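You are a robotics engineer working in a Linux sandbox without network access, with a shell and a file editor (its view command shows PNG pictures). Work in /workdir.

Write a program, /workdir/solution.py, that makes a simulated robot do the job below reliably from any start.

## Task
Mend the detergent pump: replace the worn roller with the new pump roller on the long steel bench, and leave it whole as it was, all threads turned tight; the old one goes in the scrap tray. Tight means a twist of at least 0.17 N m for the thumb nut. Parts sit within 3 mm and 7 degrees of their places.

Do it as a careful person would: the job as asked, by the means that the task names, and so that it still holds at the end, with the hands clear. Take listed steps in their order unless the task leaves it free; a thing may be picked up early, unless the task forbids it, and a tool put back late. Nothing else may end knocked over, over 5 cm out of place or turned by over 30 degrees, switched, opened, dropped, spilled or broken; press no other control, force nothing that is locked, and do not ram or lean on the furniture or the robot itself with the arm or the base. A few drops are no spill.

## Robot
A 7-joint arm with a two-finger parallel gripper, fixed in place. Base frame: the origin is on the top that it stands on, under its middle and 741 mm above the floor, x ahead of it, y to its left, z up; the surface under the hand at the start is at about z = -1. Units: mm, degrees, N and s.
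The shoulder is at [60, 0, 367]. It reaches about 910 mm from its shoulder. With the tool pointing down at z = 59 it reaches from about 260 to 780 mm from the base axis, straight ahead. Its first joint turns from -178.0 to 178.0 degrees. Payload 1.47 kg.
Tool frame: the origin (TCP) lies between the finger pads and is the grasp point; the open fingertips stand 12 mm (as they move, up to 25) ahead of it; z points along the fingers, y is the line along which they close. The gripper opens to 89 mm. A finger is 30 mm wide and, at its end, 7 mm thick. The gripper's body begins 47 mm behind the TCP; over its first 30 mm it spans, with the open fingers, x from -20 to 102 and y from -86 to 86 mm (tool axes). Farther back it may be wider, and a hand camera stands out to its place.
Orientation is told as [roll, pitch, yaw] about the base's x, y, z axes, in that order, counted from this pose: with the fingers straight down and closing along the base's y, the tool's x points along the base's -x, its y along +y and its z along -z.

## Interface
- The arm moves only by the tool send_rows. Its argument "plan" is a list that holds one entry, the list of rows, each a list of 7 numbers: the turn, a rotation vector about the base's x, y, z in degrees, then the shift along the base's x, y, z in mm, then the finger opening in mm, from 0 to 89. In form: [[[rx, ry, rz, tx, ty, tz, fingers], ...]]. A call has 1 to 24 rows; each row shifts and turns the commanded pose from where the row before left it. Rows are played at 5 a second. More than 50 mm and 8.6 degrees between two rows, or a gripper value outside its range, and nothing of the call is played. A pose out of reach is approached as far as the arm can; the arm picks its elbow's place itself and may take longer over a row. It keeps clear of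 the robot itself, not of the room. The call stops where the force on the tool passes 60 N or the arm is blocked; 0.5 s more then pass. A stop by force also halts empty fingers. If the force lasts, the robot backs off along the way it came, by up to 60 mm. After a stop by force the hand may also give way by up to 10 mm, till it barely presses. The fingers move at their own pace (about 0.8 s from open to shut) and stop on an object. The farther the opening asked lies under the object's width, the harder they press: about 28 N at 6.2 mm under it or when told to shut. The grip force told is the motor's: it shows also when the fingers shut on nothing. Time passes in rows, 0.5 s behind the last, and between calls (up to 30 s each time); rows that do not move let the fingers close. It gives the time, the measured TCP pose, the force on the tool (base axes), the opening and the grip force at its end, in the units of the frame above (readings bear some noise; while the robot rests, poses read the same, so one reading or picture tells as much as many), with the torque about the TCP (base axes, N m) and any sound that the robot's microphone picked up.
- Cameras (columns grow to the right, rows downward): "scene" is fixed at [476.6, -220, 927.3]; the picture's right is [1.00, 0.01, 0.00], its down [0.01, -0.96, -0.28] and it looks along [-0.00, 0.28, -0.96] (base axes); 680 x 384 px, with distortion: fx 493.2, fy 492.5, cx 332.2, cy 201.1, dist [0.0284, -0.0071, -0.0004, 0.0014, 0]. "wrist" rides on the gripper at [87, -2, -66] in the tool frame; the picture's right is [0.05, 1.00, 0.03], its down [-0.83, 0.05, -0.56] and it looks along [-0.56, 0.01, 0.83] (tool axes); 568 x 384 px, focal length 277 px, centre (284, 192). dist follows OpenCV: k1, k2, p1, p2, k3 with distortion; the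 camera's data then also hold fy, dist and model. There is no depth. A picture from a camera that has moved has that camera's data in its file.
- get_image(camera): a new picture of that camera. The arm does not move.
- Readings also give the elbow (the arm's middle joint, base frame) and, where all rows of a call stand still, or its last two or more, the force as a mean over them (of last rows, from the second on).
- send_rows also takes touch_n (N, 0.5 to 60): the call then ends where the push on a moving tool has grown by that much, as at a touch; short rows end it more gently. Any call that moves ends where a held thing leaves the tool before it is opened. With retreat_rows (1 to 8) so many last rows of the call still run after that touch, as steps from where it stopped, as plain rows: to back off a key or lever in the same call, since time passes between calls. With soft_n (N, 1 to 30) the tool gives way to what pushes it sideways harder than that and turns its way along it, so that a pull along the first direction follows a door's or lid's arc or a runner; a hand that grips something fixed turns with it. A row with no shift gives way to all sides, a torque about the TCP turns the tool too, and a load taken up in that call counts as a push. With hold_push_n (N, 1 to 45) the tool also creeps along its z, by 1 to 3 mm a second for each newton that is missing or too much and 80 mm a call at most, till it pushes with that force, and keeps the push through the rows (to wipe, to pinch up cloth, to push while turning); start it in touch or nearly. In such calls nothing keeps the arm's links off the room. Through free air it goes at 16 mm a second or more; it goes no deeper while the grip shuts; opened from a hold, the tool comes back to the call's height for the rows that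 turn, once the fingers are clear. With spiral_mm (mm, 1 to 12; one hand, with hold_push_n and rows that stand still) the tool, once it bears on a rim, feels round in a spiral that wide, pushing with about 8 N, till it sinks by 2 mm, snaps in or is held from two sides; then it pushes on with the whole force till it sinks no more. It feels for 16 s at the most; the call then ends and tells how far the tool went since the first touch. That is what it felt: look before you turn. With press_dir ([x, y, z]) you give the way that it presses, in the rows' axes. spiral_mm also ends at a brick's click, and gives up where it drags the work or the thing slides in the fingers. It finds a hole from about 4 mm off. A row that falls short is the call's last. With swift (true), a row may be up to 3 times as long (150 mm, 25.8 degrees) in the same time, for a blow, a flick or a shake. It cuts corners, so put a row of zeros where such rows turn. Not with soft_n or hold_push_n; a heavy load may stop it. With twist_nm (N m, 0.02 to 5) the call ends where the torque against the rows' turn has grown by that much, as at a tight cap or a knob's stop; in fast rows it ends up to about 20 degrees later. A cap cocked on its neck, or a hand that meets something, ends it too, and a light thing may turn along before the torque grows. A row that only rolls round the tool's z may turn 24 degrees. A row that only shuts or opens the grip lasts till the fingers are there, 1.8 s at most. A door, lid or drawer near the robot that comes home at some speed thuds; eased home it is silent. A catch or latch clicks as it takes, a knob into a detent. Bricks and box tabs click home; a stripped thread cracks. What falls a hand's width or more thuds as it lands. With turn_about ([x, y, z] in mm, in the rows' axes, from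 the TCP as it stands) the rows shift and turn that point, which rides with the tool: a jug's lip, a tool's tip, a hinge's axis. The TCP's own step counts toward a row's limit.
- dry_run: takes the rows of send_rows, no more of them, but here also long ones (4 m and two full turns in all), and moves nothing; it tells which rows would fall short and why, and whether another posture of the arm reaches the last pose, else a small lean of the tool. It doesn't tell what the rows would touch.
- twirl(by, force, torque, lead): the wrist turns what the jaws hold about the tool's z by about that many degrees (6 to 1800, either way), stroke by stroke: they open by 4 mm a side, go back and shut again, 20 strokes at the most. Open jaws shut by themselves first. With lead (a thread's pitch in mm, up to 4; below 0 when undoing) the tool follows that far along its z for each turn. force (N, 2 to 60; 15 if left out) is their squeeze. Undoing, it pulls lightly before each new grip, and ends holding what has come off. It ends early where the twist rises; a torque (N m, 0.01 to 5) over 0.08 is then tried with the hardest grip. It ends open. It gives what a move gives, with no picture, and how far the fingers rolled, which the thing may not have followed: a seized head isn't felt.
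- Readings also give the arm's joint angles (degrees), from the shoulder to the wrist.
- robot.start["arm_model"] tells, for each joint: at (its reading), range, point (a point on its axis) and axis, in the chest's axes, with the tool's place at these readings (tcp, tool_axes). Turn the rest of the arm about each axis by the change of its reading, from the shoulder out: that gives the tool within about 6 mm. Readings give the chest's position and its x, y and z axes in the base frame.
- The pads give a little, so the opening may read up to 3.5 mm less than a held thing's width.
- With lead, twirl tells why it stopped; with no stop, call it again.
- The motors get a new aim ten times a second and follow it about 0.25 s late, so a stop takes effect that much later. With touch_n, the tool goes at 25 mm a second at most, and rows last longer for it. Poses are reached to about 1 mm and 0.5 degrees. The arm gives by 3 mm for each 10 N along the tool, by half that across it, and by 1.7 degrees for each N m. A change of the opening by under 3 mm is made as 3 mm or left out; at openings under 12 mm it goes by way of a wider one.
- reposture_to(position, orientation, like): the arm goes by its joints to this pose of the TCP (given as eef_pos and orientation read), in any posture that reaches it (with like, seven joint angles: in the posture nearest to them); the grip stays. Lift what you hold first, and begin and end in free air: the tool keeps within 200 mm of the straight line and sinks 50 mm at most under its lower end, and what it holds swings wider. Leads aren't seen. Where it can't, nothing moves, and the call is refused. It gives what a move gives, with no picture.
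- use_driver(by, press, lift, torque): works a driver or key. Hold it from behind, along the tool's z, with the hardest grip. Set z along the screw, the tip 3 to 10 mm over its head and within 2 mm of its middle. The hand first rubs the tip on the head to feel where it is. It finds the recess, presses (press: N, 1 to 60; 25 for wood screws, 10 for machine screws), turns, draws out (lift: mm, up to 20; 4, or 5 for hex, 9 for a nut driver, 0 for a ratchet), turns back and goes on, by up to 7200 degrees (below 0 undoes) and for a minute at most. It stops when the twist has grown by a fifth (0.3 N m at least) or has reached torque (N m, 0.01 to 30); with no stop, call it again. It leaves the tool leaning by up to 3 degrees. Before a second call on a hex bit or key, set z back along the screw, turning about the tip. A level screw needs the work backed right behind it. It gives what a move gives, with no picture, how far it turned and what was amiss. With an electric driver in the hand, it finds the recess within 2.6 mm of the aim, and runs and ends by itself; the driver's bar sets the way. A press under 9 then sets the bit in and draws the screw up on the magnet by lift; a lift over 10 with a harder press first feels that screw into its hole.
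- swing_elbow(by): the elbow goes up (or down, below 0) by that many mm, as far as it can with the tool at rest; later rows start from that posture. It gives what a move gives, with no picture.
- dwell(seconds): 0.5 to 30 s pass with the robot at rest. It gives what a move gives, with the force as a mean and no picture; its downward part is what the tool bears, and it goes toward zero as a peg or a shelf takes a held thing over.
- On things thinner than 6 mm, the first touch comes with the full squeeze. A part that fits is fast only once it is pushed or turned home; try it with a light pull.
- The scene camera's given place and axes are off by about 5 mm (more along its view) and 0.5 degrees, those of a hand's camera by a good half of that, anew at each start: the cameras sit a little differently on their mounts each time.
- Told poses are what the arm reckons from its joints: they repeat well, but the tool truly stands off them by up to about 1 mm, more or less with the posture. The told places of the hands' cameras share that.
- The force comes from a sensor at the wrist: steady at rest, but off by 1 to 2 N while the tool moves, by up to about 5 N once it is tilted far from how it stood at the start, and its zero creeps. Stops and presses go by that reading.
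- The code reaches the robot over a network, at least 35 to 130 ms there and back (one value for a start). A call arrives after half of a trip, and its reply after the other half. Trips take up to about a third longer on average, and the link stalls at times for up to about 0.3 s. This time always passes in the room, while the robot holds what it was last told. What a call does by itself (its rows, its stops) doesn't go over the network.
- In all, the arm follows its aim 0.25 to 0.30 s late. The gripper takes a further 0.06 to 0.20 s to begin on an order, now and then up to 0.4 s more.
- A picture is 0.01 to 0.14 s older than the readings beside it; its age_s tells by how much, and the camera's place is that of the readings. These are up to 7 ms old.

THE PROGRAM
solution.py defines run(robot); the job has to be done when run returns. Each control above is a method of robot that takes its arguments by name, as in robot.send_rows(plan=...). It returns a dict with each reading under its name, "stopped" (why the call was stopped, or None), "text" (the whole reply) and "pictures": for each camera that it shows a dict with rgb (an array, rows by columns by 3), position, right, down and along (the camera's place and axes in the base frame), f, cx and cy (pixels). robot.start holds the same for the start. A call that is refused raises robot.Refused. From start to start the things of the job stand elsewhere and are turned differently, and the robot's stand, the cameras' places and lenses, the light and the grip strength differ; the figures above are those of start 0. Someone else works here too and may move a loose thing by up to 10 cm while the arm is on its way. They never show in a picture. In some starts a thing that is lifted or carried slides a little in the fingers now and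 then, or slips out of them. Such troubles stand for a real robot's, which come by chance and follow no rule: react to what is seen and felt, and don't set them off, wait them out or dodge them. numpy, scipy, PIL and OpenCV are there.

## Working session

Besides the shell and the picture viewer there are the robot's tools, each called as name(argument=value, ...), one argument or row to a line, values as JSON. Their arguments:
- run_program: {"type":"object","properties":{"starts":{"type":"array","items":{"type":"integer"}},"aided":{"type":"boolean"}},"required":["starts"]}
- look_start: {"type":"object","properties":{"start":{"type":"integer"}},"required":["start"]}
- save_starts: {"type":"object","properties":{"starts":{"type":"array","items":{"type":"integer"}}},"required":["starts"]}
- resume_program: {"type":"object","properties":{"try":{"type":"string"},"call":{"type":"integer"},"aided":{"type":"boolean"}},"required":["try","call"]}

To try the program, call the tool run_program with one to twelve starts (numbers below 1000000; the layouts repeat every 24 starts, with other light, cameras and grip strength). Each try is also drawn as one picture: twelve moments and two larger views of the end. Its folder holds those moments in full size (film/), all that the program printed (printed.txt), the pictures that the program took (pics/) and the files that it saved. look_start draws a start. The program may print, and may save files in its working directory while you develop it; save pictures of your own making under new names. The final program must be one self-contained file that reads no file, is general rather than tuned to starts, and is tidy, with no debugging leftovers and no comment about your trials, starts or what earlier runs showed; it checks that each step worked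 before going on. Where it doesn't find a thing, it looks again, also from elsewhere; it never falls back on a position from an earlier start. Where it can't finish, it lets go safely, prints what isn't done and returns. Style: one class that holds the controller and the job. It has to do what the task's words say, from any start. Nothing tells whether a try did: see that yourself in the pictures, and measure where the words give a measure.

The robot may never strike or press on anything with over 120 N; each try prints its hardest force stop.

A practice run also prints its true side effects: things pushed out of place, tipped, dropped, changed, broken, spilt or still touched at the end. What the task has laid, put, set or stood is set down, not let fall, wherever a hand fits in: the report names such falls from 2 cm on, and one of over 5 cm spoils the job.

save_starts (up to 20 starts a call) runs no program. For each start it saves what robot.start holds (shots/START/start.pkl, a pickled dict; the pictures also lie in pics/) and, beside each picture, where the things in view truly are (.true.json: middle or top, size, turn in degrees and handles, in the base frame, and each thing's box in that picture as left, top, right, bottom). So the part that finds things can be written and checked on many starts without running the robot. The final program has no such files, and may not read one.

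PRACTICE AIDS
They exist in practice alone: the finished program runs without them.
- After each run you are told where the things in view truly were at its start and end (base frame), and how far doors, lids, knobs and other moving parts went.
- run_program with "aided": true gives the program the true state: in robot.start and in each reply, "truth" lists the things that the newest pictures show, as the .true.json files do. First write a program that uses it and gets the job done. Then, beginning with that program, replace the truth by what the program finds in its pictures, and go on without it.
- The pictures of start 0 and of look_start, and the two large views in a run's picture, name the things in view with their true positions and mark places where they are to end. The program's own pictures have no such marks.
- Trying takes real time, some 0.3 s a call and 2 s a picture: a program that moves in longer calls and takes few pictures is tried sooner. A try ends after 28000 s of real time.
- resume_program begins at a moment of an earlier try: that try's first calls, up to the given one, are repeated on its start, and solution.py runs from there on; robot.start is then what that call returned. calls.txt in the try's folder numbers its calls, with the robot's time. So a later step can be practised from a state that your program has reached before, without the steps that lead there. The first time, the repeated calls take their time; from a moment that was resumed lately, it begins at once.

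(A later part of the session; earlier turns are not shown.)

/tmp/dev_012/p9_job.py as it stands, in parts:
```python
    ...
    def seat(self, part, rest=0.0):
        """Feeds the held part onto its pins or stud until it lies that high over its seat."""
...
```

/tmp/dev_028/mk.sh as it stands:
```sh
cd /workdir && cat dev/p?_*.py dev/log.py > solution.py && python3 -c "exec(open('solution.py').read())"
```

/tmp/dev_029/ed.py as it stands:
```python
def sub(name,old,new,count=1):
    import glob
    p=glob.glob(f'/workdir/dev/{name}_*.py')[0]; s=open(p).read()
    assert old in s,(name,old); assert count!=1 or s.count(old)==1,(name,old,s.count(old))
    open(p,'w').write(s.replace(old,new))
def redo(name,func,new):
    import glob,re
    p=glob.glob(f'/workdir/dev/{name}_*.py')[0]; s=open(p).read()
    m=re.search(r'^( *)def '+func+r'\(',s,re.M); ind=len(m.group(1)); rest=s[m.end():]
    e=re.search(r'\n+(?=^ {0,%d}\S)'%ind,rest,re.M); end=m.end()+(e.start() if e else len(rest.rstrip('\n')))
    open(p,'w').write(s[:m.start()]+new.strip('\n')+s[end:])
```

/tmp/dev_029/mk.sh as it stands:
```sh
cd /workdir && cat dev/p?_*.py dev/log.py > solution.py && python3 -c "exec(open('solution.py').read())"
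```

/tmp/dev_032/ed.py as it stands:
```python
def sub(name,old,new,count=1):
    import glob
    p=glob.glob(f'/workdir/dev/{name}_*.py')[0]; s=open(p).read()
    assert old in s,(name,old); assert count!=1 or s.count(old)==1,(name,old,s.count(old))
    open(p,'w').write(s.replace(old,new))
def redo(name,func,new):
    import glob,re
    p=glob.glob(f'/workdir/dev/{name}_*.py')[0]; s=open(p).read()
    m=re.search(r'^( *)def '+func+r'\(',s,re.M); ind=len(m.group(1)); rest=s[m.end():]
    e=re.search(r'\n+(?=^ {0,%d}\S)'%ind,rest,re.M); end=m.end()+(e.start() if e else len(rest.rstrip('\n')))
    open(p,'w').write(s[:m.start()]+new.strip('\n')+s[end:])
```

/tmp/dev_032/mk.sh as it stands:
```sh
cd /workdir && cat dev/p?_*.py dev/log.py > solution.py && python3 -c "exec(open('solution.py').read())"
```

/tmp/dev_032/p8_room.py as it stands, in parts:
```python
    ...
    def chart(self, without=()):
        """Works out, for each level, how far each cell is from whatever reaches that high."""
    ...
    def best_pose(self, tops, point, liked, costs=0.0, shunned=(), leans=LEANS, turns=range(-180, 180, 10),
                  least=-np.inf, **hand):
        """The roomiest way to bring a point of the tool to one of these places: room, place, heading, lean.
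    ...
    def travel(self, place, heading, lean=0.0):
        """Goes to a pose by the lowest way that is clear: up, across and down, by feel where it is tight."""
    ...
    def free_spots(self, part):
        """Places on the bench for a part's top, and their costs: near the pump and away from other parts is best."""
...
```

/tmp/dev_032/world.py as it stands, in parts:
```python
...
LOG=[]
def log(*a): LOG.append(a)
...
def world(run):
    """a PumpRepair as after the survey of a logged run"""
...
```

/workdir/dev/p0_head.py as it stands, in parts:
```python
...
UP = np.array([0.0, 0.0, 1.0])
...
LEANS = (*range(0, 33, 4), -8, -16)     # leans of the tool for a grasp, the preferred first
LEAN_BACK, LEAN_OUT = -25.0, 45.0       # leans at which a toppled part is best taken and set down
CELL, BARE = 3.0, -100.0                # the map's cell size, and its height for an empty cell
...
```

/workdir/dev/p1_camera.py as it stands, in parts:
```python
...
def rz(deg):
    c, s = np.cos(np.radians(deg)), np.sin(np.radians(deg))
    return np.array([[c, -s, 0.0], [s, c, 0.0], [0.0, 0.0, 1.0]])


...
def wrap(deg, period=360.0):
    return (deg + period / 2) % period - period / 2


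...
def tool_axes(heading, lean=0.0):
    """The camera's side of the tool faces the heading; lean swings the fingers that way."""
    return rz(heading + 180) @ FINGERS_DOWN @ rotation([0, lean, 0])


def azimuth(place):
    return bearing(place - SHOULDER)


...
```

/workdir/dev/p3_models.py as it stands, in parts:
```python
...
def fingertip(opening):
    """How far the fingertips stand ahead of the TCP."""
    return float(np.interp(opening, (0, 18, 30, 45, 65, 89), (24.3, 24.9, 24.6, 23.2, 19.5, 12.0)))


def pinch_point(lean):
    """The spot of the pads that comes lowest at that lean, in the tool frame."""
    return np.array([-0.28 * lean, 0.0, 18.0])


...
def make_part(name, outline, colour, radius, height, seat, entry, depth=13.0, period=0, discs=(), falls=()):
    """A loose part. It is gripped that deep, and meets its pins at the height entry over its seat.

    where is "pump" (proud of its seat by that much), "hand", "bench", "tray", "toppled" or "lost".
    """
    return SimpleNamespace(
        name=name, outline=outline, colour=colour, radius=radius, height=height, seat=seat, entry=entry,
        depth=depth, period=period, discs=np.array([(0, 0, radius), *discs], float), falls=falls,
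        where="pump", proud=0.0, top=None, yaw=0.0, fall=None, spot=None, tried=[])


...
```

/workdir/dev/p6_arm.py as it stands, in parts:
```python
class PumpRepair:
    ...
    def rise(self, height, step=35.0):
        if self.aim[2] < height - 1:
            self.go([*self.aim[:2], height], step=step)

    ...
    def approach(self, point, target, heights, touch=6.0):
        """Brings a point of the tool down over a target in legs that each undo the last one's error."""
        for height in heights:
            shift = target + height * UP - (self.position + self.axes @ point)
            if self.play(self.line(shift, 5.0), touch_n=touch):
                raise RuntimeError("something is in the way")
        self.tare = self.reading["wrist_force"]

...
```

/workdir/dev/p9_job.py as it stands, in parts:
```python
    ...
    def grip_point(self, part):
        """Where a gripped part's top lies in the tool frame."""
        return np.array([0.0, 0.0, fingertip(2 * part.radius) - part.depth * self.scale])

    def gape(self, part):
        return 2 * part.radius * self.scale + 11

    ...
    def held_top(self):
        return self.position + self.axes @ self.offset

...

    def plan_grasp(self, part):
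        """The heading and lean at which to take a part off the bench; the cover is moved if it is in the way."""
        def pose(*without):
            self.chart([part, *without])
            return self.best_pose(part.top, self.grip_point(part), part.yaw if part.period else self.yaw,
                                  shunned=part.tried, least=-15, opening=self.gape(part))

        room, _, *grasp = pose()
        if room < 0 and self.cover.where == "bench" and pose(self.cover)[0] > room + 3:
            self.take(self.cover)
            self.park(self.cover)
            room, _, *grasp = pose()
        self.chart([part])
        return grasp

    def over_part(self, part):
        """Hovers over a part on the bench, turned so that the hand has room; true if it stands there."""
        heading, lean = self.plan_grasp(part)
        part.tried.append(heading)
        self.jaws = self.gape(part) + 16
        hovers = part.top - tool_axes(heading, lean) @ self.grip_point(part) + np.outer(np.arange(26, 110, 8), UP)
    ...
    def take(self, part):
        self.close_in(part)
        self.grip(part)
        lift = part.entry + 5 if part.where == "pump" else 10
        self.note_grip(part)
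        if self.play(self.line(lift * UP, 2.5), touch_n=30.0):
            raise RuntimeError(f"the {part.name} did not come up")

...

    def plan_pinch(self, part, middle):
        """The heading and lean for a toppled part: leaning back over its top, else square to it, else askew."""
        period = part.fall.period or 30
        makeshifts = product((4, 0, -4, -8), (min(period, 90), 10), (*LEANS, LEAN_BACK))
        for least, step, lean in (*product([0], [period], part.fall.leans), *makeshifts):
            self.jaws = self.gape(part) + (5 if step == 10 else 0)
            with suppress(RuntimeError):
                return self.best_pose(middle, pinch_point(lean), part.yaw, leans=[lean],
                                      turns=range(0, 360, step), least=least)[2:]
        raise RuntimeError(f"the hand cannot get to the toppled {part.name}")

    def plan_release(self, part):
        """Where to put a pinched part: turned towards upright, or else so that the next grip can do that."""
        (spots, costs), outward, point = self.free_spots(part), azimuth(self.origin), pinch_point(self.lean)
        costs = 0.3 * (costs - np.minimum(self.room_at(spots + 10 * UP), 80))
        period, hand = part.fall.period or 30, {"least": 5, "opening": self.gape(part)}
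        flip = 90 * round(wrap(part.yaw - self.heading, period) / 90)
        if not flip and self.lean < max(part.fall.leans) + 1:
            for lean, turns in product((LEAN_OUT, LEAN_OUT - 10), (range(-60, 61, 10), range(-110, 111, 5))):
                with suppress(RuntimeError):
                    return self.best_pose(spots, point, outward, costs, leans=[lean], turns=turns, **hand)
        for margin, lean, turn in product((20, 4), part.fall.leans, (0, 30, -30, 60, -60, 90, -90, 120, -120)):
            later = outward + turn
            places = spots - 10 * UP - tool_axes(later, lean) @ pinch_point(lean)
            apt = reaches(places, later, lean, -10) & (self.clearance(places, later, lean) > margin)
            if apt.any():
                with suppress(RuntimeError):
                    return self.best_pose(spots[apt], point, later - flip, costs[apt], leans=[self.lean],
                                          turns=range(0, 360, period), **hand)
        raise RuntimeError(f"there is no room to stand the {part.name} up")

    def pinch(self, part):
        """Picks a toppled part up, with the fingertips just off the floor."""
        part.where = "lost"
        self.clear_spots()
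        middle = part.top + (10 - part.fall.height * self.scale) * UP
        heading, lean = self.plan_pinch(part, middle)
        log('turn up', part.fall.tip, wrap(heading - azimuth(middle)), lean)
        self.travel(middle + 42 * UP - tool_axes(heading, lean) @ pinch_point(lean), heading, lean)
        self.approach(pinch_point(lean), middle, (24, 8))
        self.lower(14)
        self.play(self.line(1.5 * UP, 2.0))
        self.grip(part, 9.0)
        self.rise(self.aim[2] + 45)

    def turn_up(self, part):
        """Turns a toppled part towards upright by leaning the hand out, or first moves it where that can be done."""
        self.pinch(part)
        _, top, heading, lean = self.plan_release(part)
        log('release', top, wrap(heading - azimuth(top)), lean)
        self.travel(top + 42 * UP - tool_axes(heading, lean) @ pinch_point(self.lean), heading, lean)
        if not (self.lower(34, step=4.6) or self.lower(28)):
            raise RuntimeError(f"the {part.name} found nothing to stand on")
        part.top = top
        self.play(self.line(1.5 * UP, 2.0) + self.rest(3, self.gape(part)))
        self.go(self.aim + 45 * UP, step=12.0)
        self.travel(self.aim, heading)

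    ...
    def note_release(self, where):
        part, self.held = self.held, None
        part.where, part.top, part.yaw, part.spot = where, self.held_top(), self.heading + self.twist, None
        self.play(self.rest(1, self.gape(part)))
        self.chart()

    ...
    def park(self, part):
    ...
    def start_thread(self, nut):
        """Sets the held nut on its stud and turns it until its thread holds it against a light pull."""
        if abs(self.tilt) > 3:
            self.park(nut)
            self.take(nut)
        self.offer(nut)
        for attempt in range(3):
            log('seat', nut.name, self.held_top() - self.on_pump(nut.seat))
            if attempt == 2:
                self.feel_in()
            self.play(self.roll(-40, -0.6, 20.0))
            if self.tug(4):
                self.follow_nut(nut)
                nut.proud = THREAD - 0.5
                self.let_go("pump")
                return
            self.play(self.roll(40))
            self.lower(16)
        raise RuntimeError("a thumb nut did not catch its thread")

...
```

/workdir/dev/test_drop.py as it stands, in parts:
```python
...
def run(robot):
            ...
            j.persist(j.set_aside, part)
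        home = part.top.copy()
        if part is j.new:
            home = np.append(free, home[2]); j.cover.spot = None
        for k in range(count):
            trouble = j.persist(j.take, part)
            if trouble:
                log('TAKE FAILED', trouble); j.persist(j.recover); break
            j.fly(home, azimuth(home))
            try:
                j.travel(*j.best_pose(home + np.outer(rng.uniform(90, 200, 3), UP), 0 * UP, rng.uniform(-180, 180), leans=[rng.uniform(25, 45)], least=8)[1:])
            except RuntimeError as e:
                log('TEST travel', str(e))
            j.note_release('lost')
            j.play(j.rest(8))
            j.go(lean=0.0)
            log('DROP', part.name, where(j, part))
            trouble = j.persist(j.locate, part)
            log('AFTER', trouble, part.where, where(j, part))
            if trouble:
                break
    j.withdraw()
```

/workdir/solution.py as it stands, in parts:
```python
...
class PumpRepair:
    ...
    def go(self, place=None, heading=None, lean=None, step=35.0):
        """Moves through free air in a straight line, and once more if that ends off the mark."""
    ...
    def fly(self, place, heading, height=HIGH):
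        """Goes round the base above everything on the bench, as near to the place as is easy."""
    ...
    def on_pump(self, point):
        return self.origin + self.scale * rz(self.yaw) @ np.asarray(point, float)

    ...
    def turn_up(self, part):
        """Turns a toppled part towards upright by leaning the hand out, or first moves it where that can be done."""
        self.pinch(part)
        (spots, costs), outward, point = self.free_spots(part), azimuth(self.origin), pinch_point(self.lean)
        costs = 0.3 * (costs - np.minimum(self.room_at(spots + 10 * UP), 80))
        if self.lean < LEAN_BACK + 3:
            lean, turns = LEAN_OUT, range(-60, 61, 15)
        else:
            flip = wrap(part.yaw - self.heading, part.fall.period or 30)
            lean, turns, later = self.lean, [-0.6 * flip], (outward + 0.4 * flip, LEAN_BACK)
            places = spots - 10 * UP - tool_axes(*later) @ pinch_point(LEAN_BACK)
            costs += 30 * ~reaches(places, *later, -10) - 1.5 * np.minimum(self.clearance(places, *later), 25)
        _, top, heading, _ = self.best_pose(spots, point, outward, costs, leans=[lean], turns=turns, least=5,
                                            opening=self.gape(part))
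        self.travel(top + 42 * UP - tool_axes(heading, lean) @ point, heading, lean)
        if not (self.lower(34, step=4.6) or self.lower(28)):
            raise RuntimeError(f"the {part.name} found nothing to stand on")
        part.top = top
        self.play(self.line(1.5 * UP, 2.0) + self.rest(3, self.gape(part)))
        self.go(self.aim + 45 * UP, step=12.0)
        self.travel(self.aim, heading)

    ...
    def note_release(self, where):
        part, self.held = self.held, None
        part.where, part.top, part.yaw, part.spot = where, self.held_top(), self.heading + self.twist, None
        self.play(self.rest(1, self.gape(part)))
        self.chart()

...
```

```bash
cd /workdir && cp -r dev /tmp/dev_034 && python3 - <<'E'
exec(open('/workdir/dev/ed.py').read())
redo('p3','pinch_point','''
def pinch_point(lean, aside=0.0):
    """The spot of the pads that comes lowest at that lean, or one that far aside, in the tool frame."""
    return np.array([aside or -0.28 * lean, 0.0, 18.0])
''')
sub('p3','''    """A loose part. It is gripped that deep, and meets its pins at the height entry over its seat.

    where is''','''    """A loose part. It meets its pins at the height entry over its seat.

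    It is gripped that deep, and aside from the middle of the pads where room is short.
    where is''')
sub('p3','proud=0.0, top=None,','proud=0.0, aside=0.0, top=None,')
sub('p9','return np.array([0.0, 0.0, fingertip(2 * part.radius)','return np.array([part.aside, 0.0, fingertip(2 * part.radius)')
redo('p9','plan_grasp','''
    def plan_grasp(self, part):
        """The heading and lean at which to take a part off the bench; the cover is moved if it is in the way."""
        def pose(aside, *without):
            part.aside = aside
            self.chart([part, *without])
            return self.best_pose(part.top, self.grip_point(part), part.yaw if part.period else self.yaw,
                                  shunned=part.tried, opening=self.gape(part))

        room = pose(0)[0]
        if room < 0 and self.cover.where == "bench" and pose(0, self.cover)[0] > room + 3:
            self.take(self.cover)
            self.park(self.cover)
        room, _, *grasp = pose(0)
        if room < (2 if part.tried else -6):
            room, _, *grasp = pose(max(ASIDES, key=lambda aside: pose(aside)[0]))
        if room < -15:
            raise RuntimeError(f"the hand cannot get to the {part.name}")
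        return grasp
''')
redo('p9','plan_pinch','''
    def plan_pinch(self, part, middle):
        """The heading and lean for a toppled part: leaning back over its top, else square to it, else askew."""
        period = part.fall.period or 30
        makeshifts = product((4, 1, -3, -8), (min(period, 90), 10), ASIDES, (*LEANS, LEAN_BACK))
        for least, step, aside, lean in (*product([1], [period], [0], part.fall.leans), *makeshifts):
            part.aside, self.jaws = aside * (abs(lean) <= 20), self.gape(part) + 5 * (step == 10)
            with suppress(RuntimeError):
                return self.best_pose(middle, pinch_point(lean, part.aside), part.yaw, leans=[lean],
                                      turns=range(0, 360, step), least=least)[2:]
        raise RuntimeError(f"the hand cannot get to the toppled {part.name}")
''')
sub('p9','''        (spots, costs), outward, point = self.free_spots(part), azimuth(self.origin), pinch_point(self.lean)
''','''        (spots, costs), outward = self.free_spots(part), azimuth(self.origin)
''')
sub('p9','def plan_release(self, part):','def plan_release(self, part, point):')
sub('p9','''        log('turn up', part.fall.tip, wrap(heading - azimuth(middle)), lean)
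        self.travel(middle + 42 * UP - tool_axes(heading, lean) @ pinch_point(lean), heading, lean)
        self.approach(pinch_point(lean), middle, (24, 8))
''','''        point = pinch_point(lean, part.aside)
        log('turn up', part.fall.tip, wrap(heading - azimuth(middle)), lean, 'aside', part.aside, 'skew', round(wrap(heading - part.yaw)))
        self.travel(middle + 42 * UP - tool_axes(heading, lean) @ point, heading, lean)
        self.approach(point, middle, (24, 8))
''')
sub('p9','''        """Picks a toppled part up, with the fingertips just off the floor."""''','''        """Picks a toppled part up, with the fingertips just off the floor; tells where it is in the tool frame."""''')
sub('p9','''        self.rise(self.aim[2] + 45)

''','''        self.rise(self.aim[2] + 45)
        return point

''')
sub('p9','''        self.pinch(part)
        _, top, heading, lean = self.plan_release(part)''','''        point = self.pinch(part)
        _, top, heading, lean = self.plan_release(part, point)''')
sub('p9','tool_axes(heading, lean) @ pinch_point(self.lean), heading, lean)','tool_axes(heading, lean) @ point, heading, lean)')
sub('p9','''        part, self.held = self.held, None
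        part.where, part.top, part.yaw, part.spot = where, self.held_top(), self.heading + self.twist, None
''','''        part, self.held = self.held, None
        part.where, part.top, part.yaw = where, self.held_top(), self.heading + self.twist
        part.spot, part.aside = None, 0.0
''')
sub('p9','        if abs(self.tilt) > 3:\n            self.park(nut)','        if abs(self.tilt) > 3 or nut.aside:\n            self.park(nut)')
sub('p0','LEAN_BACK, LEAN_OUT =','ASIDES = (0.0, 8.0, -8.0)               # spots of the pads for a grasp: their middle and near their edges\nLEAN_BACK, LEAN_OUT =')
E
cat > /tmp/t_cr.py <<'E'
exec(open('/workdir/dev/world.py').read())
from multiprocessing import Pool
def one(arg):
    run,key=arg
    L=open(f'/workdir/runs/{run}/log.txt').read().splitlines()
    i=[k for k,l in enumerate(L) if key in l][0]
    l=[l for l in L[:i] if l.startswith('seen')][-1]
    m=re.match(r'seen (.*) (toppled|bench) (\[.*\]) (\S+)',l)
    j=world(run); part=j.nuts[0] if 'nut' in m[1] else j.new
    part.where='lost'; part.top=np.array(eval(m[3])); part.yaw=float(m[4]); j.jaws=j.gape(part); j.chart(); t=time.time()
    part.fall=min(part.falls,key=lambda f:abs(part.top[2]-j.origin[2]-f.height*j.scale))
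    middle=part.top+(10-part.fall.height*j.scale)*UP
    try:
        if m[2]=='bench': part.where='bench'; h,lean=j.plan_grasp(part)
        else: h,lean=j.plan_pinch(part,middle)
        out=(round(float([a for a in LOG if a[0]=='pose room'][-1][1]),1),'skew',round(wrap(h-part.yaw)),'to pump',round(wrap(h-j.yaw)),'lean',lean,'aside',part.aside)
    except RuntimeError as e: out=str(e)
    return run,m[1],m[2],(rz(-j.yaw)@(part.top-j.origin)).round(),out,round(time.time()-t,1)
with Pool(2) as p:
    for r in p.imap(one,[(r,'cannot get') for r in ['033_start53','033_start69','033_start44','033_start52','032_start66','034_start69','034_start44','034_start57']]+[('034_start44','in the way'),('034_start66','in the way'),('032_start69','did not close'),('033_start69','room -11.0')]): print(*r,flush=True)
E
timeout 560 python3 /tmp/t_cr.py; grep "^see thumb nut \[4[789]" runs/034_start52/log.txt | head; grep -n "def colour_spots" -A28 dev/p4_find.py
```

```text
033_start53 new roller toppled [-321.   11.   10.] the hand cannot get to the toppled new roller 0.9
033_start69 thumb nut toppled [ -78. -191.   14.] (-4.0, 'skew', 40, 'to pump', 102, 'lean', -16, 'aside', -8.0) 0.9
033_start44 thumb nut toppled [  11. -208.   12.] (4.5, 'skew', 50, 'to pump', 59, 'lean', -16, 'aside', -8.0) 0.2
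033_start52 thumb nut toppled [ -55. -135.   12.] (-5.8, 'skew', 0, 'to pump', 130, 'lean', -25.0, 'aside', 0.0) 0.8
032_start66 thumb nut toppled [  86. -190.   13.] (4.8, 'skew', 70, 'to pump', 147, 'lean', -16, 'aside', -8.0) 0.2
034_start69 thumb nut toppled [-91.  13.  12.] (0.8, 'skew', 50, 'to pump', 165, 'lean', -16, 'aside', -8.0) 0.7
034_start44 new roller toppled [-161.  -93.    9.] the hand cannot get to the toppled new roller 0.9
034_start57 thumb nut toppled [ 93. -31.  14.] the hand cannot get to the toppled thumb nut 0.9
034_start44 thumb nut toppled [ 11. -74.  19.] (-2.0, 'skew', -60, 'to pump', -74, 'lean', -8, 'aside', -8.0) 0.6
034_start66 thumb nut toppled [53. 77. 13.] (4.4, 'skew', 130, 'to pump', 68, 'lean', 0, 'aside', -8.0) 0.2
032_start69 new roller toppled [-79. -82.  10.] (5.8, 'skew', -60, 'to pump', -116, 'lean', 0, 'aside', -8.0) 0.2
033_start69 new roller bench [-31. -74.  23.] (-5.3, 'skew', -173, 'to pump', -70, 'lean', -8, 'aside', -8.0) 1.8
see thumb nut [49.75, 347.32, -6.0] [1.0, 0.53, 0.86, 0.3] @138
61:def colour_spots(views, colour, centre, half, radius):
62-    """Places at the level of centre where a patch of that colour and size shows, the clearest first."""
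63-    step = radius / 6
64-    grid = ground_grid(centre, half, step, centre[2])
65-    distance = np.linalg.norm(ground_grid((0, 0), 2 * radius, step, 0), axis=2) / radius
66-    inside, outside = distance < 1, (distance > 1.4) & (distance < 2)
67-    score = cv2.filter2D(seen_colour(views, colour, grid), -1, inside / inside.sum() - outside / outside.sum())
68-    peaks = np.argwhere((score == ndimage.maximum_filter(score, 13)) & (score > 0.12))
69-    return [grid[i, j] for i, j in sorted(peaks, key=lambda peak: -score[tuple(peak)])]
```

```bash
cd /workdir && python3 - <<'E'
s=open('dev/test_drop.py').read()
a=s.index("            j.fly(home, azimuth(home))"); b=s.index("            j.note_release('lost')")
s=s[:a]+'''            spot = j.on_pump([[-90, rng.uniform(-45, 40), 0], [rng.uniform(-35, 35), -79, 0], [90, rng.uniform(-55, 0), 0]][rng.integers(3)])
            try:
                j.travel(*j.best_pose(spot + np.outer(np.arange(70, 200, 10), UP), j.offset, rng.uniform(-180, 180), np.arange(13) * 3.0, leans=[rng.uniform(15, 32)], least=6)[1:3], 0)
                _, top, h, ln = j.best_pose(spot + np.outer(np.arange(70, 200, 10), UP), j.offset, j.heading, np.arange(13) * 3.0, leans=[rng.uniform(15, 32)], least=6)
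                j.travel(top - tool_axes(h, ln) @ j.offset, h, ln)
            except RuntimeError as e:
                log('TEST travel', str(e))
'''+s[b:]
s=s.replace('''                j.travel(*j.best_pose(spot + np.outer(np.arange(70, 200, 10), UP), j.offset, rng.uniform(-180, 180), np.arange(13) * 3.0, leans=[rng.uniform(15, 32)], least=6)[1:3], 0)\n''','')
s=s.replace("            j.go(lean=0.0)\n","            j.go(j.aim + 60 * UP)\n")
open('dev/test_wall.py','w').write(s)
E
sh dev/mk.sh && cat dev/test_wall.py >> solution.py && python3 -c "exec(open('solution.py').read())"
```

```text
(no output)
```

run_program(
  starts=[36,47,56,43,59,51],
  aided=true,
)

```text
start 36: the program ran to its end; ended at 635 s after 362 calls; force stops 0; side effects: none; picture: runs/035_start36/film.png
truly, at the start (base frame, mm): pump roller middle [491.0, 298.0, 50.0], turned 14.0 degrees; pump roller middle [479.0, 190.0, 3.0], turned -138.0 degrees; pump roller middle [503.0, 338.0, 50.0], turned 14.0 degrees; roller retainer middle [507.0, 321.0, 70.0], turned 14.0 degrees; pump cover middle [508.0, 315.0, 69.0], turned 14.0 degrees; thumb nut middle [449.0, 300.0, 97.0], turned 14.0 degrees; thumb nut middle [568.0, 330.0, 98.0], turned -134.0 degrees; worn roller middle [531.0, 308.0, 50.0], turned 14.0 degrees; scrap tray top [656.0, 350.0, -5.0], turned 15.0 degrees; detergent pump middle [511.0, 304.0, 43.0], turned 14.0 degrees; tumbler middle [635.0, 60.0, 37.0], turned -120.0 degrees; pivot pin middle [256.0, 373.0, -3.0], turned -82.0 degrees
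truly, at the end (base frame, mm): pump roller middle [491.0, 298.0, 50.0], turned 14.0 degrees; pump roller middle [530.0, 165.0, 3.0], turned -129.0 degrees; roller retainer middle [507.0, 321.0, 70.0], turned 14.0 degrees; pump cover middle [508.0, 315.0, 69.0], turned 14.0 degrees; thumb nut middle [449.0, 300.0, 97.0], turned 14.0 degrees; tumbler middle [635.0, 60.0, 37.0], turned -120.0 degrees; detergent pump middle [511.0, 304.0, 43.0], turned 14.0 degrees; scrap tray middle [656.0, 350.0, 5.0], turned 15.0 degrees; pizza box left side middle [782.0, 223.0, -8.0], turned to 0.0 degrees (shut 90.0, open 0.0); pizza box left front ear middle [797.0, 115.0, -8.0], turned to 0.0 degrees (shut 90.0, open 0.0); leaflet middle [478.0, 525.0, 124.0], turned 8.0 degrees; pizza box left back ear middle [768.0, 330.0, -8.0], turned to 0.0 degrees (shut 90.0, open 0.0)
truly, parts that move: pizza box left back ear turns from 90 (shut) to 0 (open) degrees: 0 at the start, 0 to 0 on the way, 0 at the end; pizza box left lid wing turns from 90 (shut) to 0 (open) degrees: 0 at the start, 0 to 0 on the way, 0 at the end; pizza box left side turns from 90 (shut) to 0 (open) degrees: 0 at the start, 0 to 0 on the way, 0 at the end; pizza box left front ear turns from 90 (shut) to 0 (open) degrees: 0 at the start, 0 to 0 on the way, 0 at the end; pizza box back wall turns from 90 (shut) to 0 (open) degrees: -0 at the start, -0 to -0 on the way, -0 at the end; pizza box lid turns from 90 (shut) to 0 (open) degrees: 0 at the start, 0 to 0 on the way, 0 at the end; pizza box front wall turns from 90 (shut) to 0 (open) degrees: -0 at the start, -0 to -0 on the way, -0 at the end; pizza box wall top turns from 90 (shut) to 0 (open) degrees: 0 at the start, 0 to 0 on the way, 0 at the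 end

start 47: the program ran to its end; ended at 1090 s after 432 calls; force stops 0; side effects: dose nut1 on the floor; picture: runs/035_start47/film.png
truly, at the start (base frame, mm): pump roller middle [531.0, 87.0, 51.0], turned -4.0 degrees; pump roller middle [572.0, 84.0, 51.0], turned -4.0 degrees; pump roller middle [582.0, -115.0, 4.0], turned -132.0 degrees; roller retainer middle [553.0, 103.0, 71.0], turned -4.0 degrees; pump cover middle [552.0, 97.0, 70.0], turned -4.0 degrees; thumb nut middle [492.0, 101.0, 97.0], turned -4.0 degrees; thumb nut middle [613.0, 93.0, 98.0], turned 160.0 degrees; worn roller middle [554.0, 120.0, 51.0], turned -4.0 degrees; scrap tray top [708.0, 40.0, -4.0], turned 64.0 degrees; leaflet middle [618.0, 292.0, 125.0], turned -14.0 degrees; draw lever middle [340.0, 337.0, 24.0], turned -38.0 degrees; draw lever middle [314.0, 269.0, 24.0], turned -5.0 degrees; pivot pin middle [357.0, 232.0, -1.0], turned -104.0 degrees; detergent pump middle [552.0, 86.0, 43.0], turned -4.0 degrees; draw lever middle [293.0, 183.0, 24.0], turned -20.0 degrees; ice cream tap middle [154.0, 286.0, 60.0], turned -14.0 degrees
truly, at the end (base frame, mm): pump roller middle [531.0, 87.0, 51.0], turned -4.0 degrees; pump roller middle [572.0, 84.0, 51.0], turned -4.0 degrees; pump roller middle [575.0, -65.0, 4.0], turned 147.0 degrees; roller retainer middle [553.0, 103.0, 71.0], turned -4.0 degrees; pump cover middle [552.0, 97.0, 70.0], turned -4.0 degrees; thumb nut middle [492.0, 101.0, 97.0], turned -4.0 degrees; worn roller middle [554.0, 120.0, 51.0], turned -4.0 degrees; scrap tray top [708.0, 40.0, -4.0], turned 64.0 degrees; detergent pump middle [552.0, 86.0, 43.0], turned -4.0 degrees; scrap tray middle [708.0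, 40.0, 6.0], turned 64.0 degrees; pizza box left side middle [792.0, -100.0, -6.0], turned to 0.0 degrees (shut 90.0, open 0.0); pizza box left front ear middle [766.0, -206.0, -6.0], turned to 0.0 degrees (shut 90.0, open 0.0); pizza box left back ear middle [818.0, 4.0, -6.0], turned to 0.0 degrees (shut 90.0, open 0.0); leaflet middle [618.0, 292.0, 125.0], turned -14.0 degrees
truly, parts that move: pizza box left back ear turns from 90 (shut) to 0 (open) degrees: 0 at the start, 0 to 0 on the way, 0 at the end; pizza box left side turns from 90 (shut) to 0 (open) degrees: 0 at the start, 0 to 0 on the way, 0 at the end; pizza box left front ear turns from 90 (shut) to 0 (open) degrees: 0 at the start, 0 to 0 on the way, 0 at the end; pizza box left lid wing turns from 90 (shut) to 0 (open) degrees: 0 at the start, 0 to 0 on the way, 0 at the end; pizza box back wall turns from 90 (shut) to 0 (open) degrees: -0 at the start, -0 to -0 on the way, -0 at the end; pizza box front wall turns from 90 (shut) to 0 (open) degrees: -0 at the start, -0 to -0 on the way, -0 at the end; pizza box wall top turns from 90 (shut) to 0 (open) degrees: 0 at the start, 0 to 0 on the way, 0 at the end

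start 56: the program ran to its end; ended at 552 s after 332 calls; force stops 0; side effects: dose base was pushed out of place; picture: runs/035_start56/film.png
truly, at the start (base frame, mm): pump roller middle [285.0, -291.0, 5.0], turned 54.0 degrees; pump roller middle [480.0, -339.0, 52.0], turned -61.0 degrees; pump roller middle [502.0, -304.0, 52.0], turned -61.0 degrees; roller retainer middle [486.0, -313.0, 73.0], turned -61.0 degrees; pump cover middle [481.0, -315.0, 72.0], turned -61.0 degrees; thumb nut middle [451.0, -262.0, 99.0], turned 178.0 degrees; thumb nut middle [511.0, -369.0, 99.0], turned -61.0 degrees; worn roller middle [461.0, -303.0, 52.0], turned -61.0 degrees; scrap tray top [632.0, -400.0, -3.0], turned 128.0 degrees; detergent pump middle [471.0, -321.0, 45.0], turned -61.0 degrees; pizza box left front ear middle [474.0, -656.0, -5.0], turned to 0.0 degrees (shut 90.0, open 0.0)
truly, at the end (base frame, mm): pump roller middle [505.0, -457.0, 48.0], turned -156.0 degrees; pump roller middle [506.0, -403.0, 52.0], turned -35.0 degrees; pump roller middle [510.0, -362.0, 52.0], turned -35.0 degrees; roller retainer middle [500.0, -377.0, 73.0], turned -35.0 degrees; pump cover middle [496.0, -381.0, 72.0], turned -35.0 degrees; thumb nut middle [447.0, -346.0, 99.0], turned -165.0 degrees; thumb nut middle [346.0, -389.0, 3.0], turned -146.0 degrees; worn roller middle [473.0, -379.0, 52.0], turned -36.0 degrees; scrap tray top [636.0, -402.0, -3.0], turned 132.0 degrees; detergent pump middle [490.0, -390.0, 45.0], turned -35.0 degrees; scrap tray middle [636.0, -402.0, 7.0], turned 132.0 degrees; leaflet middle [682.0, -173.0, 126.0], turned -54.0 degrees; pizza box left back ear middle [648.0, -527.0, -5.0], turned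 to 0.0 degrees (shut 90.0, open 0.0); pizza box left side middle [562.0, -591.0, -5.0], turned to 0.0 degrees (shut 90.0, open 0.0); pizza box left lid wing middle [739.0, -471.0, -5.0], turned to 0.0 degrees (shut 90.0, open 0.0); pizza box left front ear middle [474.0, -656.0, -5.0], turned to 0.0 degrees (shut 90.0, open 0.0)
truly, parts that move: pizza box left front ear turns from 90 (shut) to 0 (open) degrees: 0 at the start, 0 to 0 on the way, 0 at the end; pizza box left side turns from 90 (shut) to 0 (open) degrees: 0 at the start, 0 to 0 on the way, 0 at the end; pizza box left back ear turns from 90 (shut) to 0 (open) degrees: 0 at the start, 0 to 0 on the way, 0 at the end; pizza box left lid wing turns from 90 (shut) to 0 (open) degrees: 0 at the start, 0 to 0 on the way, 0 at the end; pizza box front wall turns from 90 (shut) to 0 (open) degrees: -0 at the start, -0 to -0 on the way, -0 at the end; pizza box back wall turns from 90 (shut) to 0 (open) degrees: -0 at the start, -0 to -0 on the way, -0 at the end; pizza box lid turns from 90 (shut) to 0 (open) degrees: 0 at the start, 0 to 0 on the way, 0 at the end

start 43: the program ran to its end; ended at 1369 s after 605 calls; force stops 0; side effects: dose nut1 on the floor; picture: runs/035_start43/film.png
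truly, at the start (base frame, mm): pump roller middle [342.0, 436.0, 5.0], turned -164.0 degrees; pump roller middle [295.0, 562.0, 52.0], turned 52.0 degrees; pump roller middle [255.0, 568.0, 52.0], turned 52.0 degrees; roller retainer middle [269.0, 557.0, 72.0], turned 52.0 degrees; pump cover middle [273.0, 554.0, 71.0], turned 52.0 degrees; thumb nut middle [236.0, 506.0, 99.0], turned -62.0 degrees; thumb nut middle [311.0, 601.0, 99.0], turned -123.0 degrees; worn roller middle [270.0, 530.0, 52.0], turned 52.0 degrees; scrap tray top [369.0, 684.0, -3.0], turned -67.0 degrees; sanitiser bottle middle [509.0, 421.0, 128.0], turned 78.0 degrees; detergent pump middle [282.0, 547.0, 44.0], turned 52.0 degrees; leaflet middle [147.0, 712.0, 126.0], turned 40.0 degrees
truly, at the end (base frame, mm): pump roller middle [279.0, 686.0, 3.0], turned 132.0 degrees; pump roller middle [295.0, 562.0, 52.0], turned 52.0 degrees; pump roller middle [255.0, 568.0, 52.0], turned 52.0 degrees; roller retainer middle [269.0, 557.0, 72.0], turned 52.0 degrees; pump cover middle [273.0, 554.0, 71.0], turned 52.0 degrees; thumb nut middle [236.0, 506.0, 99.0], turned -62.0 degrees; worn roller middle [270.0, 530.0, 52.0], turned 52.0 degrees; scrap tray top [372.0, 688.0, -3.0], turned -65.0 degrees; leaflet middle [147.0, 712.0, 126.0], turned 40.0 degrees; detergent pump middle [282.0, 547.0, 44.0], turned 52.0 degrees; scrap tray middle [372.0, 688.0, 7.0], turned -65.0 degrees; sanitiser bottle middle [509.0, 421.0, 128.0], turned 78.0 degrees; pizza box left lid wing middle [436.0, 793.0, -5.0], turned to 0.0 degrees (shut 90.0, open 0.0); pizza box left back ear middle [498.0, 706.0, -5.0], turned to 0.0 degrees (shut 90.0, open 0.0); pivot pin middle [42.0, 465.0, 0.0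], turned -50.0 degrees
truly, parts that move: pizza box left back ear turns from 90 (shut) to 0 (open) degrees: 0 at the start, 0 to 0 on the way, 0 at the end; pizza box left side turns from 90 (shut) to 0 (open) degrees: 0 at the start, 0 to 0 on the way, -0 at the end; pizza box left front ear turns from 90 (shut) to 0 (open) degrees: 0 at the start, 0 to 0 on the way, 0 at the end; pizza box left lid wing turns from 90 (shut) to 0 (open) degrees: 0 at the start, 0 to 0 on the way, 0 at the end; pizza box back wall turns from 90 (shut) to 0 (open) degrees: -0 at the start, -0 to -0 on the way, -0 at the end; pizza box lid turns from 90 (shut) to 0 (open) degrees: 0 at the start, 0 to 0 on the way, 0 at the end; pizza box front wall turns from 90 (shut) to 0 (open) degrees: -0 at the start, -0 to -0 on the way, -0 at the end; pizza box wall top turns from 90 (shut) to 0 (open) degrees: -0 at the start, -0 to -0 on the way, -0 at the end

start 59: the program ran to its end; ended at 1282 s after 551 calls; force stops 0; side effects: none; picture: runs/035_start59/film.png
truly, at the start (base frame, mm): pump roller middle [259.0, 375.0, 50.0], turned 48.0 degrees; pump roller middle [351.0, 316.0, 5.0], turned -171.0 degrees; pump roller middle [247.0, 412.0, 50.0], turned 48.0 degrees; roller retainer middle [259.0, 401.0, 69.0], turned 48.0 degrees; pump cover middle [264.0, 397.0, 69.0], turned 48.0 degrees; thumb nut middle [224.0, 354.0, 96.0], turned -59.0 degrees; thumb nut middle [303.0, 441.0, 96.0], turned 88.0 degrees; worn roller middle [285.0, 404.0, 50.0], turned 48.0 degrees; scrap tray top [399.0, 496.0, -2.0], turned 45.0 degrees; soda crystals tub middle [316.0, 160.0, 49.0], turned -98.0 degrees; tumbler middle [528.0, 300.0, 40.0], turned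 -15.0 degrees; detergent pump middle [271.0, 390.0, 43.0], turned 48.0 degrees; pizza box left front ear middle [623.0, 384.0, -5.0], turned to 0.0 degrees (shut 90.0, open 0.0)
truly, at the end (base frame, mm): pump roller middle [259.0, 375.0, 50.0], turned 48.0 degrees; pump roller middle [382.0, 305.0, 5.0], turned -97.0 degrees; roller retainer middle [259.0, 401.0, 69.0], turned 48.0 degrees; pump cover middle [264.0, 397.0, 69.0], turned 48.0 degrees; thumb nut middle [224.0, 354.0, 96.0], turned -59.0 degrees; worn roller middle [285.0, 404.0, 50.0], turned 48.0 degrees; scrap tray top [400.0, 496.0, -2.0], turned 45.0 degrees; soda crystals tub middle [316.0, 160.0, 49.0], turned -98.0 degrees; tumbler middle [528.0, 300.0, 40.0], turned -15.0 degrees; detergent pump middle [271.0, 390.0, 43.0], turned 48.0 degrees; scrap tray middle [400.0, 496.0, 8.0], turned 45.0 degrees; pizza box left side middle [562.0, 474.0, -5.0], turned to 0.0 degrees (shut 90.0, open 0.0); pizza box left front ear middle [623.0, 384.0, -5.0], turned to 0.0 degrees (shut 90.0, open 0.0); pizza box left back ear middle [501.0, 563.0, -5.0], turned to 0.0 degrees (shut 90.0, open 0.0); leaflet middle [154.0, 606.0, 126.0], turned 34.0 degrees
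truly, parts that move: pizza box left front ear turns from 90 (shut) to 0 (open) degrees: 0 at the start, 0 to 0 on the way, 0 at the end; pizza box left side turns from 90 (shut) to 0 (open) degrees: 0 at the start, 0 to 0 on the way, 0 at the end; pizza box left back ear turns from 90 (shut) to 0 (open) degrees: 0 at the start, 0 to 0 on the way, 0 at the end; pizza box left lid wing turns from 90 (shut) to 0 (open) degrees: 0 at the start, 0 to 0 on the way, 0 at the end; pizza box lid turns from 90 (shut) to 0 (open) degrees: 0 at the start, 0 to 0 on the way, 0 at the end; pizza box front wall turns from 90 (shut) to 0 (open) degrees: -0 at the start, -0 to -0 on the way, -0 at the end; pizza box back wall turns from 90 (shut) to 0 (open) degrees: -0 at the start, -0 to -0 on the way, -0 at the end; pizza box wall top turns from 90 (shut) to 0 (open) degrees: 0 at the start, 0 to 0 on the way, 0 at the end

start 51: the program ran to its end; ended at 477 s after 255 calls; force stops 0; side effects: none; picture: runs/035_start51/film.png
truly, at the start (base frame, mm): pump roller middle [154.0, 572.0, 57.0], turned 46.0 degrees; pump roller middle [240.0, 428.0, 10.0], turned 179.0 degrees; pump roller middle [143.0, 612.0, 57.0], turned 46.0 degrees; roller retainer middle [156.0, 599.0, 78.0], turned 46.0 degrees; pump cover middle [160.0, 595.0, 77.0], turned 46.0 degrees; thumb nut middle [117.0, 551.0, 105.0], turned -94.0 degrees; thumb nut middle [203.0, 639.0, 105.0], turned 108.0 degrees; worn roller middle [183.0, 602.0, 57.0], turned 46.0 degrees; scrap tray top [246.0, 731.0, 2.0], turned -171.0 degrees
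truly, at the end (base frame, mm): pump roller middle [155.0, 572.0, 57.0], turned 46.0 degrees; pump roller middle [206.0, 674.0, 8.0], turned 50.0 degrees; pump roller middle [143.0, 612.0, 57.0], turned 46.0 degrees; roller retainer middle [156.0, 600.0, 78.0], turned 46.0 degrees; pump cover middle [161.0, 596.0, 77.0], turned 46.0 degrees; thumb nut middle [117.0, 551.0, 105.0], turned -93.0 degrees; thumb nut middle [234.0, 653.0, 8.0], turned 4.0 degrees; worn roller middle [183.0, 602.0, 57.0], turned 46.0 degrees; scrap tray top [246.0, 732.0, 2.0], turned -172.0 degrees; leaflet middle [-3.0, 707.0, 130.0], turned 55.0 degrees; detergent pump middle [168.0, 588.0, 50.0], turned 46.0 degrees; scrap tray middle [246.0, 732.0, 12.0], turned -172.0 degrees; pizza box left lid wing middle [255.0, 858.0, -1.0], turned to 0.0 degrees (shut 90.0, open 0.0); pizza box left back ear middle [338.0, 790.0, -1.0], turned to 0.0 degrees (shut 90.0, open 0.0); pivot pin middle [-41.0, 442.0, 4.0], turned -35.0 degrees; draw lever middle [-79.0, 413.0, 30.0], turned 50.0 degrees
truly, parts that move: pizza box left front ear turns from 90 (shut) to 0 (open) degrees: 0 at the start, 0 to 0 on the way, 0 at the end; pizza box left side turns from 90 (shut) to 0 (open) degrees: 0 at the start, 0 to 0 on the way, 0 at the end; pizza box left back ear turns from 90 (shut) to 0 (open) degrees: 0 at the start, 0 to 0 on the way, 0 at the end; pizza box left lid wing turns from 90 (shut) to 0 (open) degrees: 0 at the start, 0 to 0 on the way, 0 at the end; pizza box back wall turns from 90 (shut) to 0 (open) degrees: -0 at the start, -0 to -0 on the way, -0 at the end; pizza box lid turns from 90 (shut) to 0 (open) degrees: 0 at the start, 0 to 0 on the way, 0 at the end; pizza box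 front wall turns from 90 (shut) to 0 (open) degrees: -0 at the start, -0 to -0 on the way, -0 at the end; pizza box lid flap turns from 90 (shut) to 0 (open) degrees: 0 at the start, 0 to 0 on the way, 0 at the end
```

```bash
cd /workdir && cp /tmp/solution_029.py solution.py; cat > dev/drops.sh <<'E'
r=$1; shift
for s in "$@"; do echo == $s; grep "^DROP\|^AFTER\|^MISHAP\|^turn up\|^release\|^TAKE\|^TEST" /workdir/runs/${r}_start$s/log.txt | sed 's/, ((-[0-9]*, -\?[01], 1\?[09][0-9]), 0, -\?[0-9]*)//; s/((-[0-9]*, -\?[01], 1\?[09][0-9]), 0, -\?[0-9]*), //; s/((0, 2[0-9], 5[0-9]), 0, -\?[01])//; s/^release \[.*\]/  rel/; s/\.0 / /g; s/\(MISHAP.*\) \[.*, \(.*\)\] .* @/\1 z\2 @/' | cut -c1-95 | tr '\n' '|' | sed 's/|  rel/ >/g; s/|turn up/ ;/g' | tr '|' '\n'; done
E
sh dev/drops.sh 035 36 47 56 43 59 51
```

```text
== 36
DROP thumb nut [] @125
AFTER None bench [] @134 ; 58 -32.81 -8 aside 0 skew -70 @147
MISHAP take something is in the way z56.3 @152 ; 58 -34.03 -8 aside 0 skew -60 @163
MISHAP take something is in the way z56.3 @168 ; 58 -30.81 -8 aside 0 skew -110 @182
MISHAP take something is in the way z56.3 @187 ; 58 -28.62 -8 aside 0 skew -90 @198
MISHAP take something is in the way z56.4 @203
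TAKE FAILED something is in the way @203
DROP new roller [((33, -185, 11), 180, 175)] @227
AFTER None bench [] @236
DROP new roller [((89, 62, 11), 0, 168)] @256
AFTER None bench [] @265
DROP new roller [] @285 ; 90 125.17 0 aside 0 skew -130 @292
MISHAP locate the fingers did not close on the new roller z16.5 @300 ; 90 -13.31 8 aside 8 skew 90 @314 > 106.63 8.01 @322 ; 90 10.28 -25 aside 0 skew 0 @337 > 45.19 45 @345
AFTER None bench [((-15, -151, 11), 0, -143)] @361
== 47
DROP thumb nut [((-334, -906, -727), 90, 72), ((-329, -891, -727), 90, 72)] @128
MISHAP locate the thumb nut was not found z335.5 @151
MISHAP locate the thumb nut was not found z335.3 @176
MISHAP locate the thumb nut was not found z335.3 @201
MISHAP locate the thumb nut was not found z334.9 @227
AFTER the thumb nut was not found lost [((-60, 0, 104), 0, 0)] @229
DROP new roller [((3, -121, 9), 90, -168)] @248 ; 90 -78.83 -25 aside 0 skew 0 @256 > 18.1 45 @264
AFTER None bench [] @281
DROP new roller [((-84, -193, 9), 90, 160)] @300 ; 90 -99.46 -25 aside 0 skew -180 @308 > 18.1 45 @317
AFTER None bench [((28, -159, 11), 180, 9)] @335
DROP new roller [((6, -80, 9), 90, 66)] @354 ; 90 -96.04 -8 aside -8 skew -70 @362
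MISHAP locate the fingers did not close on the new roller z19.9 @370 ; 90 -94.46 -8 aside -8 skew -70 @384 > -72.26 -8.02 @392 ; 90 -6.3 -25 aside 0 skew 0 @407 > 18.1 45 @415
AFTER None bench [((33, -159, 11), 0, 151)] @431
== 56
DROP thumb nut [] @137 ; 180 146.36 0 aside -8 skew 110 @144 > 16.81 -0.01 @152 ; 180 -6.3 -25 aside 0 skew -60 @167
MISHAP locate something is in the way z42.7 @171
AFTER None bench [((-10, -57, 105), 0, -103), ((0, -154, 9), 180, -85)] @184
MISHAP take the arm did not get where it should z44.6 @189
MISHAP take the arm did not get where it should z55.1 @200
MISHAP take the arm did not get where it should z80.5 @202 ; 180 -6.28 -25 aside 0 skew -60 @210
MISHAP take something is in the way z39.7 @214
TAKE FAILED something is in the way @214
DROP new roller [((33, -8, 58), 0, 26), ((67, -31, 58), 0, 27), ((116, -57, 54), 180, -94)] @23 ; 90 -100.56 -25 aside 0 skew -180 @248
MISHAP locate something is in the way z63.2 @251
AFTER None bench [((33, -8, 58), 0, 26), ((67, -31, 58), 0, 27), ((116, -57, 54), 180, -94)] @2
MISHAP take the arm did not get where it should z106.2 @269
MISHAP take a move was stopped in row 1: the held thing left the tool; the commanded pose is no
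MISHAP take the hand cannot get to the toppled new roller z334.6 @295
MISHAP take the arm did not get where it should z127.0 @320
TAKE FAILED the arm did not get where it should @320
MISHAP recover the arm did not get where it should z152.1 @322
== 43
DROP thumb nut [((-122, -61, 9), 180, 101)] @119
AFTER None bench [((-122, -61, 9), 180, 101)] @128 ; 180 -36.1 -16 aside 0 skew 30 @133 > 50.82 45 @142 ; 90 47.86 -16 aside 0 skew 0 @157 > 50.82 45 @165
DROP thumb nut [((11, -92, 12), 58, 122)] @198 ; 58 -61.12 -16 aside -8 skew 90 @205
MISHAP locate the fingers did not close on the thumb nut z21.7 @213 ; 90 16.15 0 aside 0 skew -90 @224 > -70 0.02 @232 ; 90 21.14 -25 aside 0 skew 0 @247 > 50.82 45 @255
AFTER None bench [((-105, -216, 9), 0, 68)] @271
DROP thumb nut [((962, -969, -727), 90, -30), ((980, -979, -727), 90, 150)] @290
MISHAP locate the thumb nut was not found z334.7 @313
MISHAP locate the thumb nut was not found z335.1 @339
MISHAP locate the thumb nut was not found z335.0 @364
MISHAP locate the thumb nut was not found z334.9 @389
AFTER the thumb nut was not found lost [((-60, 0, 105), 0, -114)] @391
DROP new roller [, ((222, -95, 9), 90, 60)] @411 ; 90 16.21 32 aside 0 skew 50 @430
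MISHAP locate the fingers did not close on the new roller z25.4 @438 ; 90 20.39 32 aside 0 skew 60 @449
MISHAP locate the fingers did not close on the new roller z25.6 @457 ; 90 14.32 32 aside 0 skew 50 @471
MISHAP locate the fingers did not close on the new roller z24.3 @479 ; 90 9.24 32 aside 0 skew 50 @490 > 104.64 32.04 @498 ; 90 -119.82 -25 aside 0 skew 0 @514 > 47.08 45 @522
AFTER None bench [((-56, -165, 11), 0, 30)] @541
DROP new roller [, ((107, 77, 9), 90, 80)] @562
MISHAP locate the hand cannot get to the toppled new roller z335.8 @572
MISHAP locate the hand cannot get to the toppled new roller z335.8 @582
MISHAP locate the hand cannot get to the toppled new roller z335.3 @592
MISHAP locate the hand cannot get to the toppled new roller z336.1 @602
AFTER the hand cannot get to the toppled new roller lost [, ((107, 77, 9), 90, 80)] @604
== 59
DROP thumb nut [] @126 ; 180 -23.31 0 aside -8 skew 40 @134 > 48.32 -0.01 @142
AFTER None bench [] @158 ; 180 15.58 -25 aside 0 skew 60 @162 > 91.19 45 @170 ; 90 94.32 24 aside 0 skew 0 @186 > 18.3 24.01 @194 ; 90 18.45 -25 aside 0 skew 0 @210 > 91.19 45 @218
DROP thumb nut [((-352, -83, 11), 59, 60)] @252
MISHAP locate the thumb nut was not found z335.1 @274
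MISHAP locate the thumb nut was not found z334.4 @299
MISHAP locate the thumb nut was not found z334.6 @325
MISHAP locate the thumb nut was not found z334.7 @351
AFTER the thumb nut was not found lost [((-58, 0, 102), 0, -107)] @353
DROP new roller [, ((61, -104, 11), 0, -166)] @384
AFTER None bench [, ((61, -104, 11), 0, -166)] @395
DROP new roller [, ((27, -145, 9), 90, -119)] @414 ; 90 -114.36 0 aside 0 skew -90 @421 > -68.54 -0.03 @430 ; 90 19.26 -25 aside 0 skew 0 @447 > 79.16 45 @455
AFTER None bench [((10, -157, 11), 0, -61)] @472
DROP new roller [((-102, 35, 9), 90, 17), ] @491 ; 90 -3.77 20 aside 0 skew 90 @499 > 110.68 20.02 @509 ; 90 19.25 -25 aside 0 skew 0 @525 > 79.16 45 @533
AFTER None bench [((10, -149, 11), 0, -145)] @550
== 51
DROP thumb nut [] @120
MISHAP locate the arm did not get where it should z317.1 @124
MISHAP locate the arm did not get where it should z323.8 @126
MISHAP locate the arm did not get where it should z336.0 @128
MISHAP locate the arm did not get where it should z342.4 @130
AFTER the arm did not get where it should lost [] @132
DROP new roller [] @151
AFTER None bench [] @162
DROP new roller [, ((88, 21, 9), 90, 4)] @182
MISHAP locate the hand cannot get to the toppled new roller z335.1 @189
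MISHAP locate the hand cannot get to the toppled new roller z334.4 @214
MISHAP locate the hand cannot get to the toppled new roller z334.8 @239
MISHAP locate the hand cannot get to the toppled new roller z334.6 @252
AFTER the hand cannot get to the toppled new roller lost [, ((88, 21, 9), 90, 4)] @254
```

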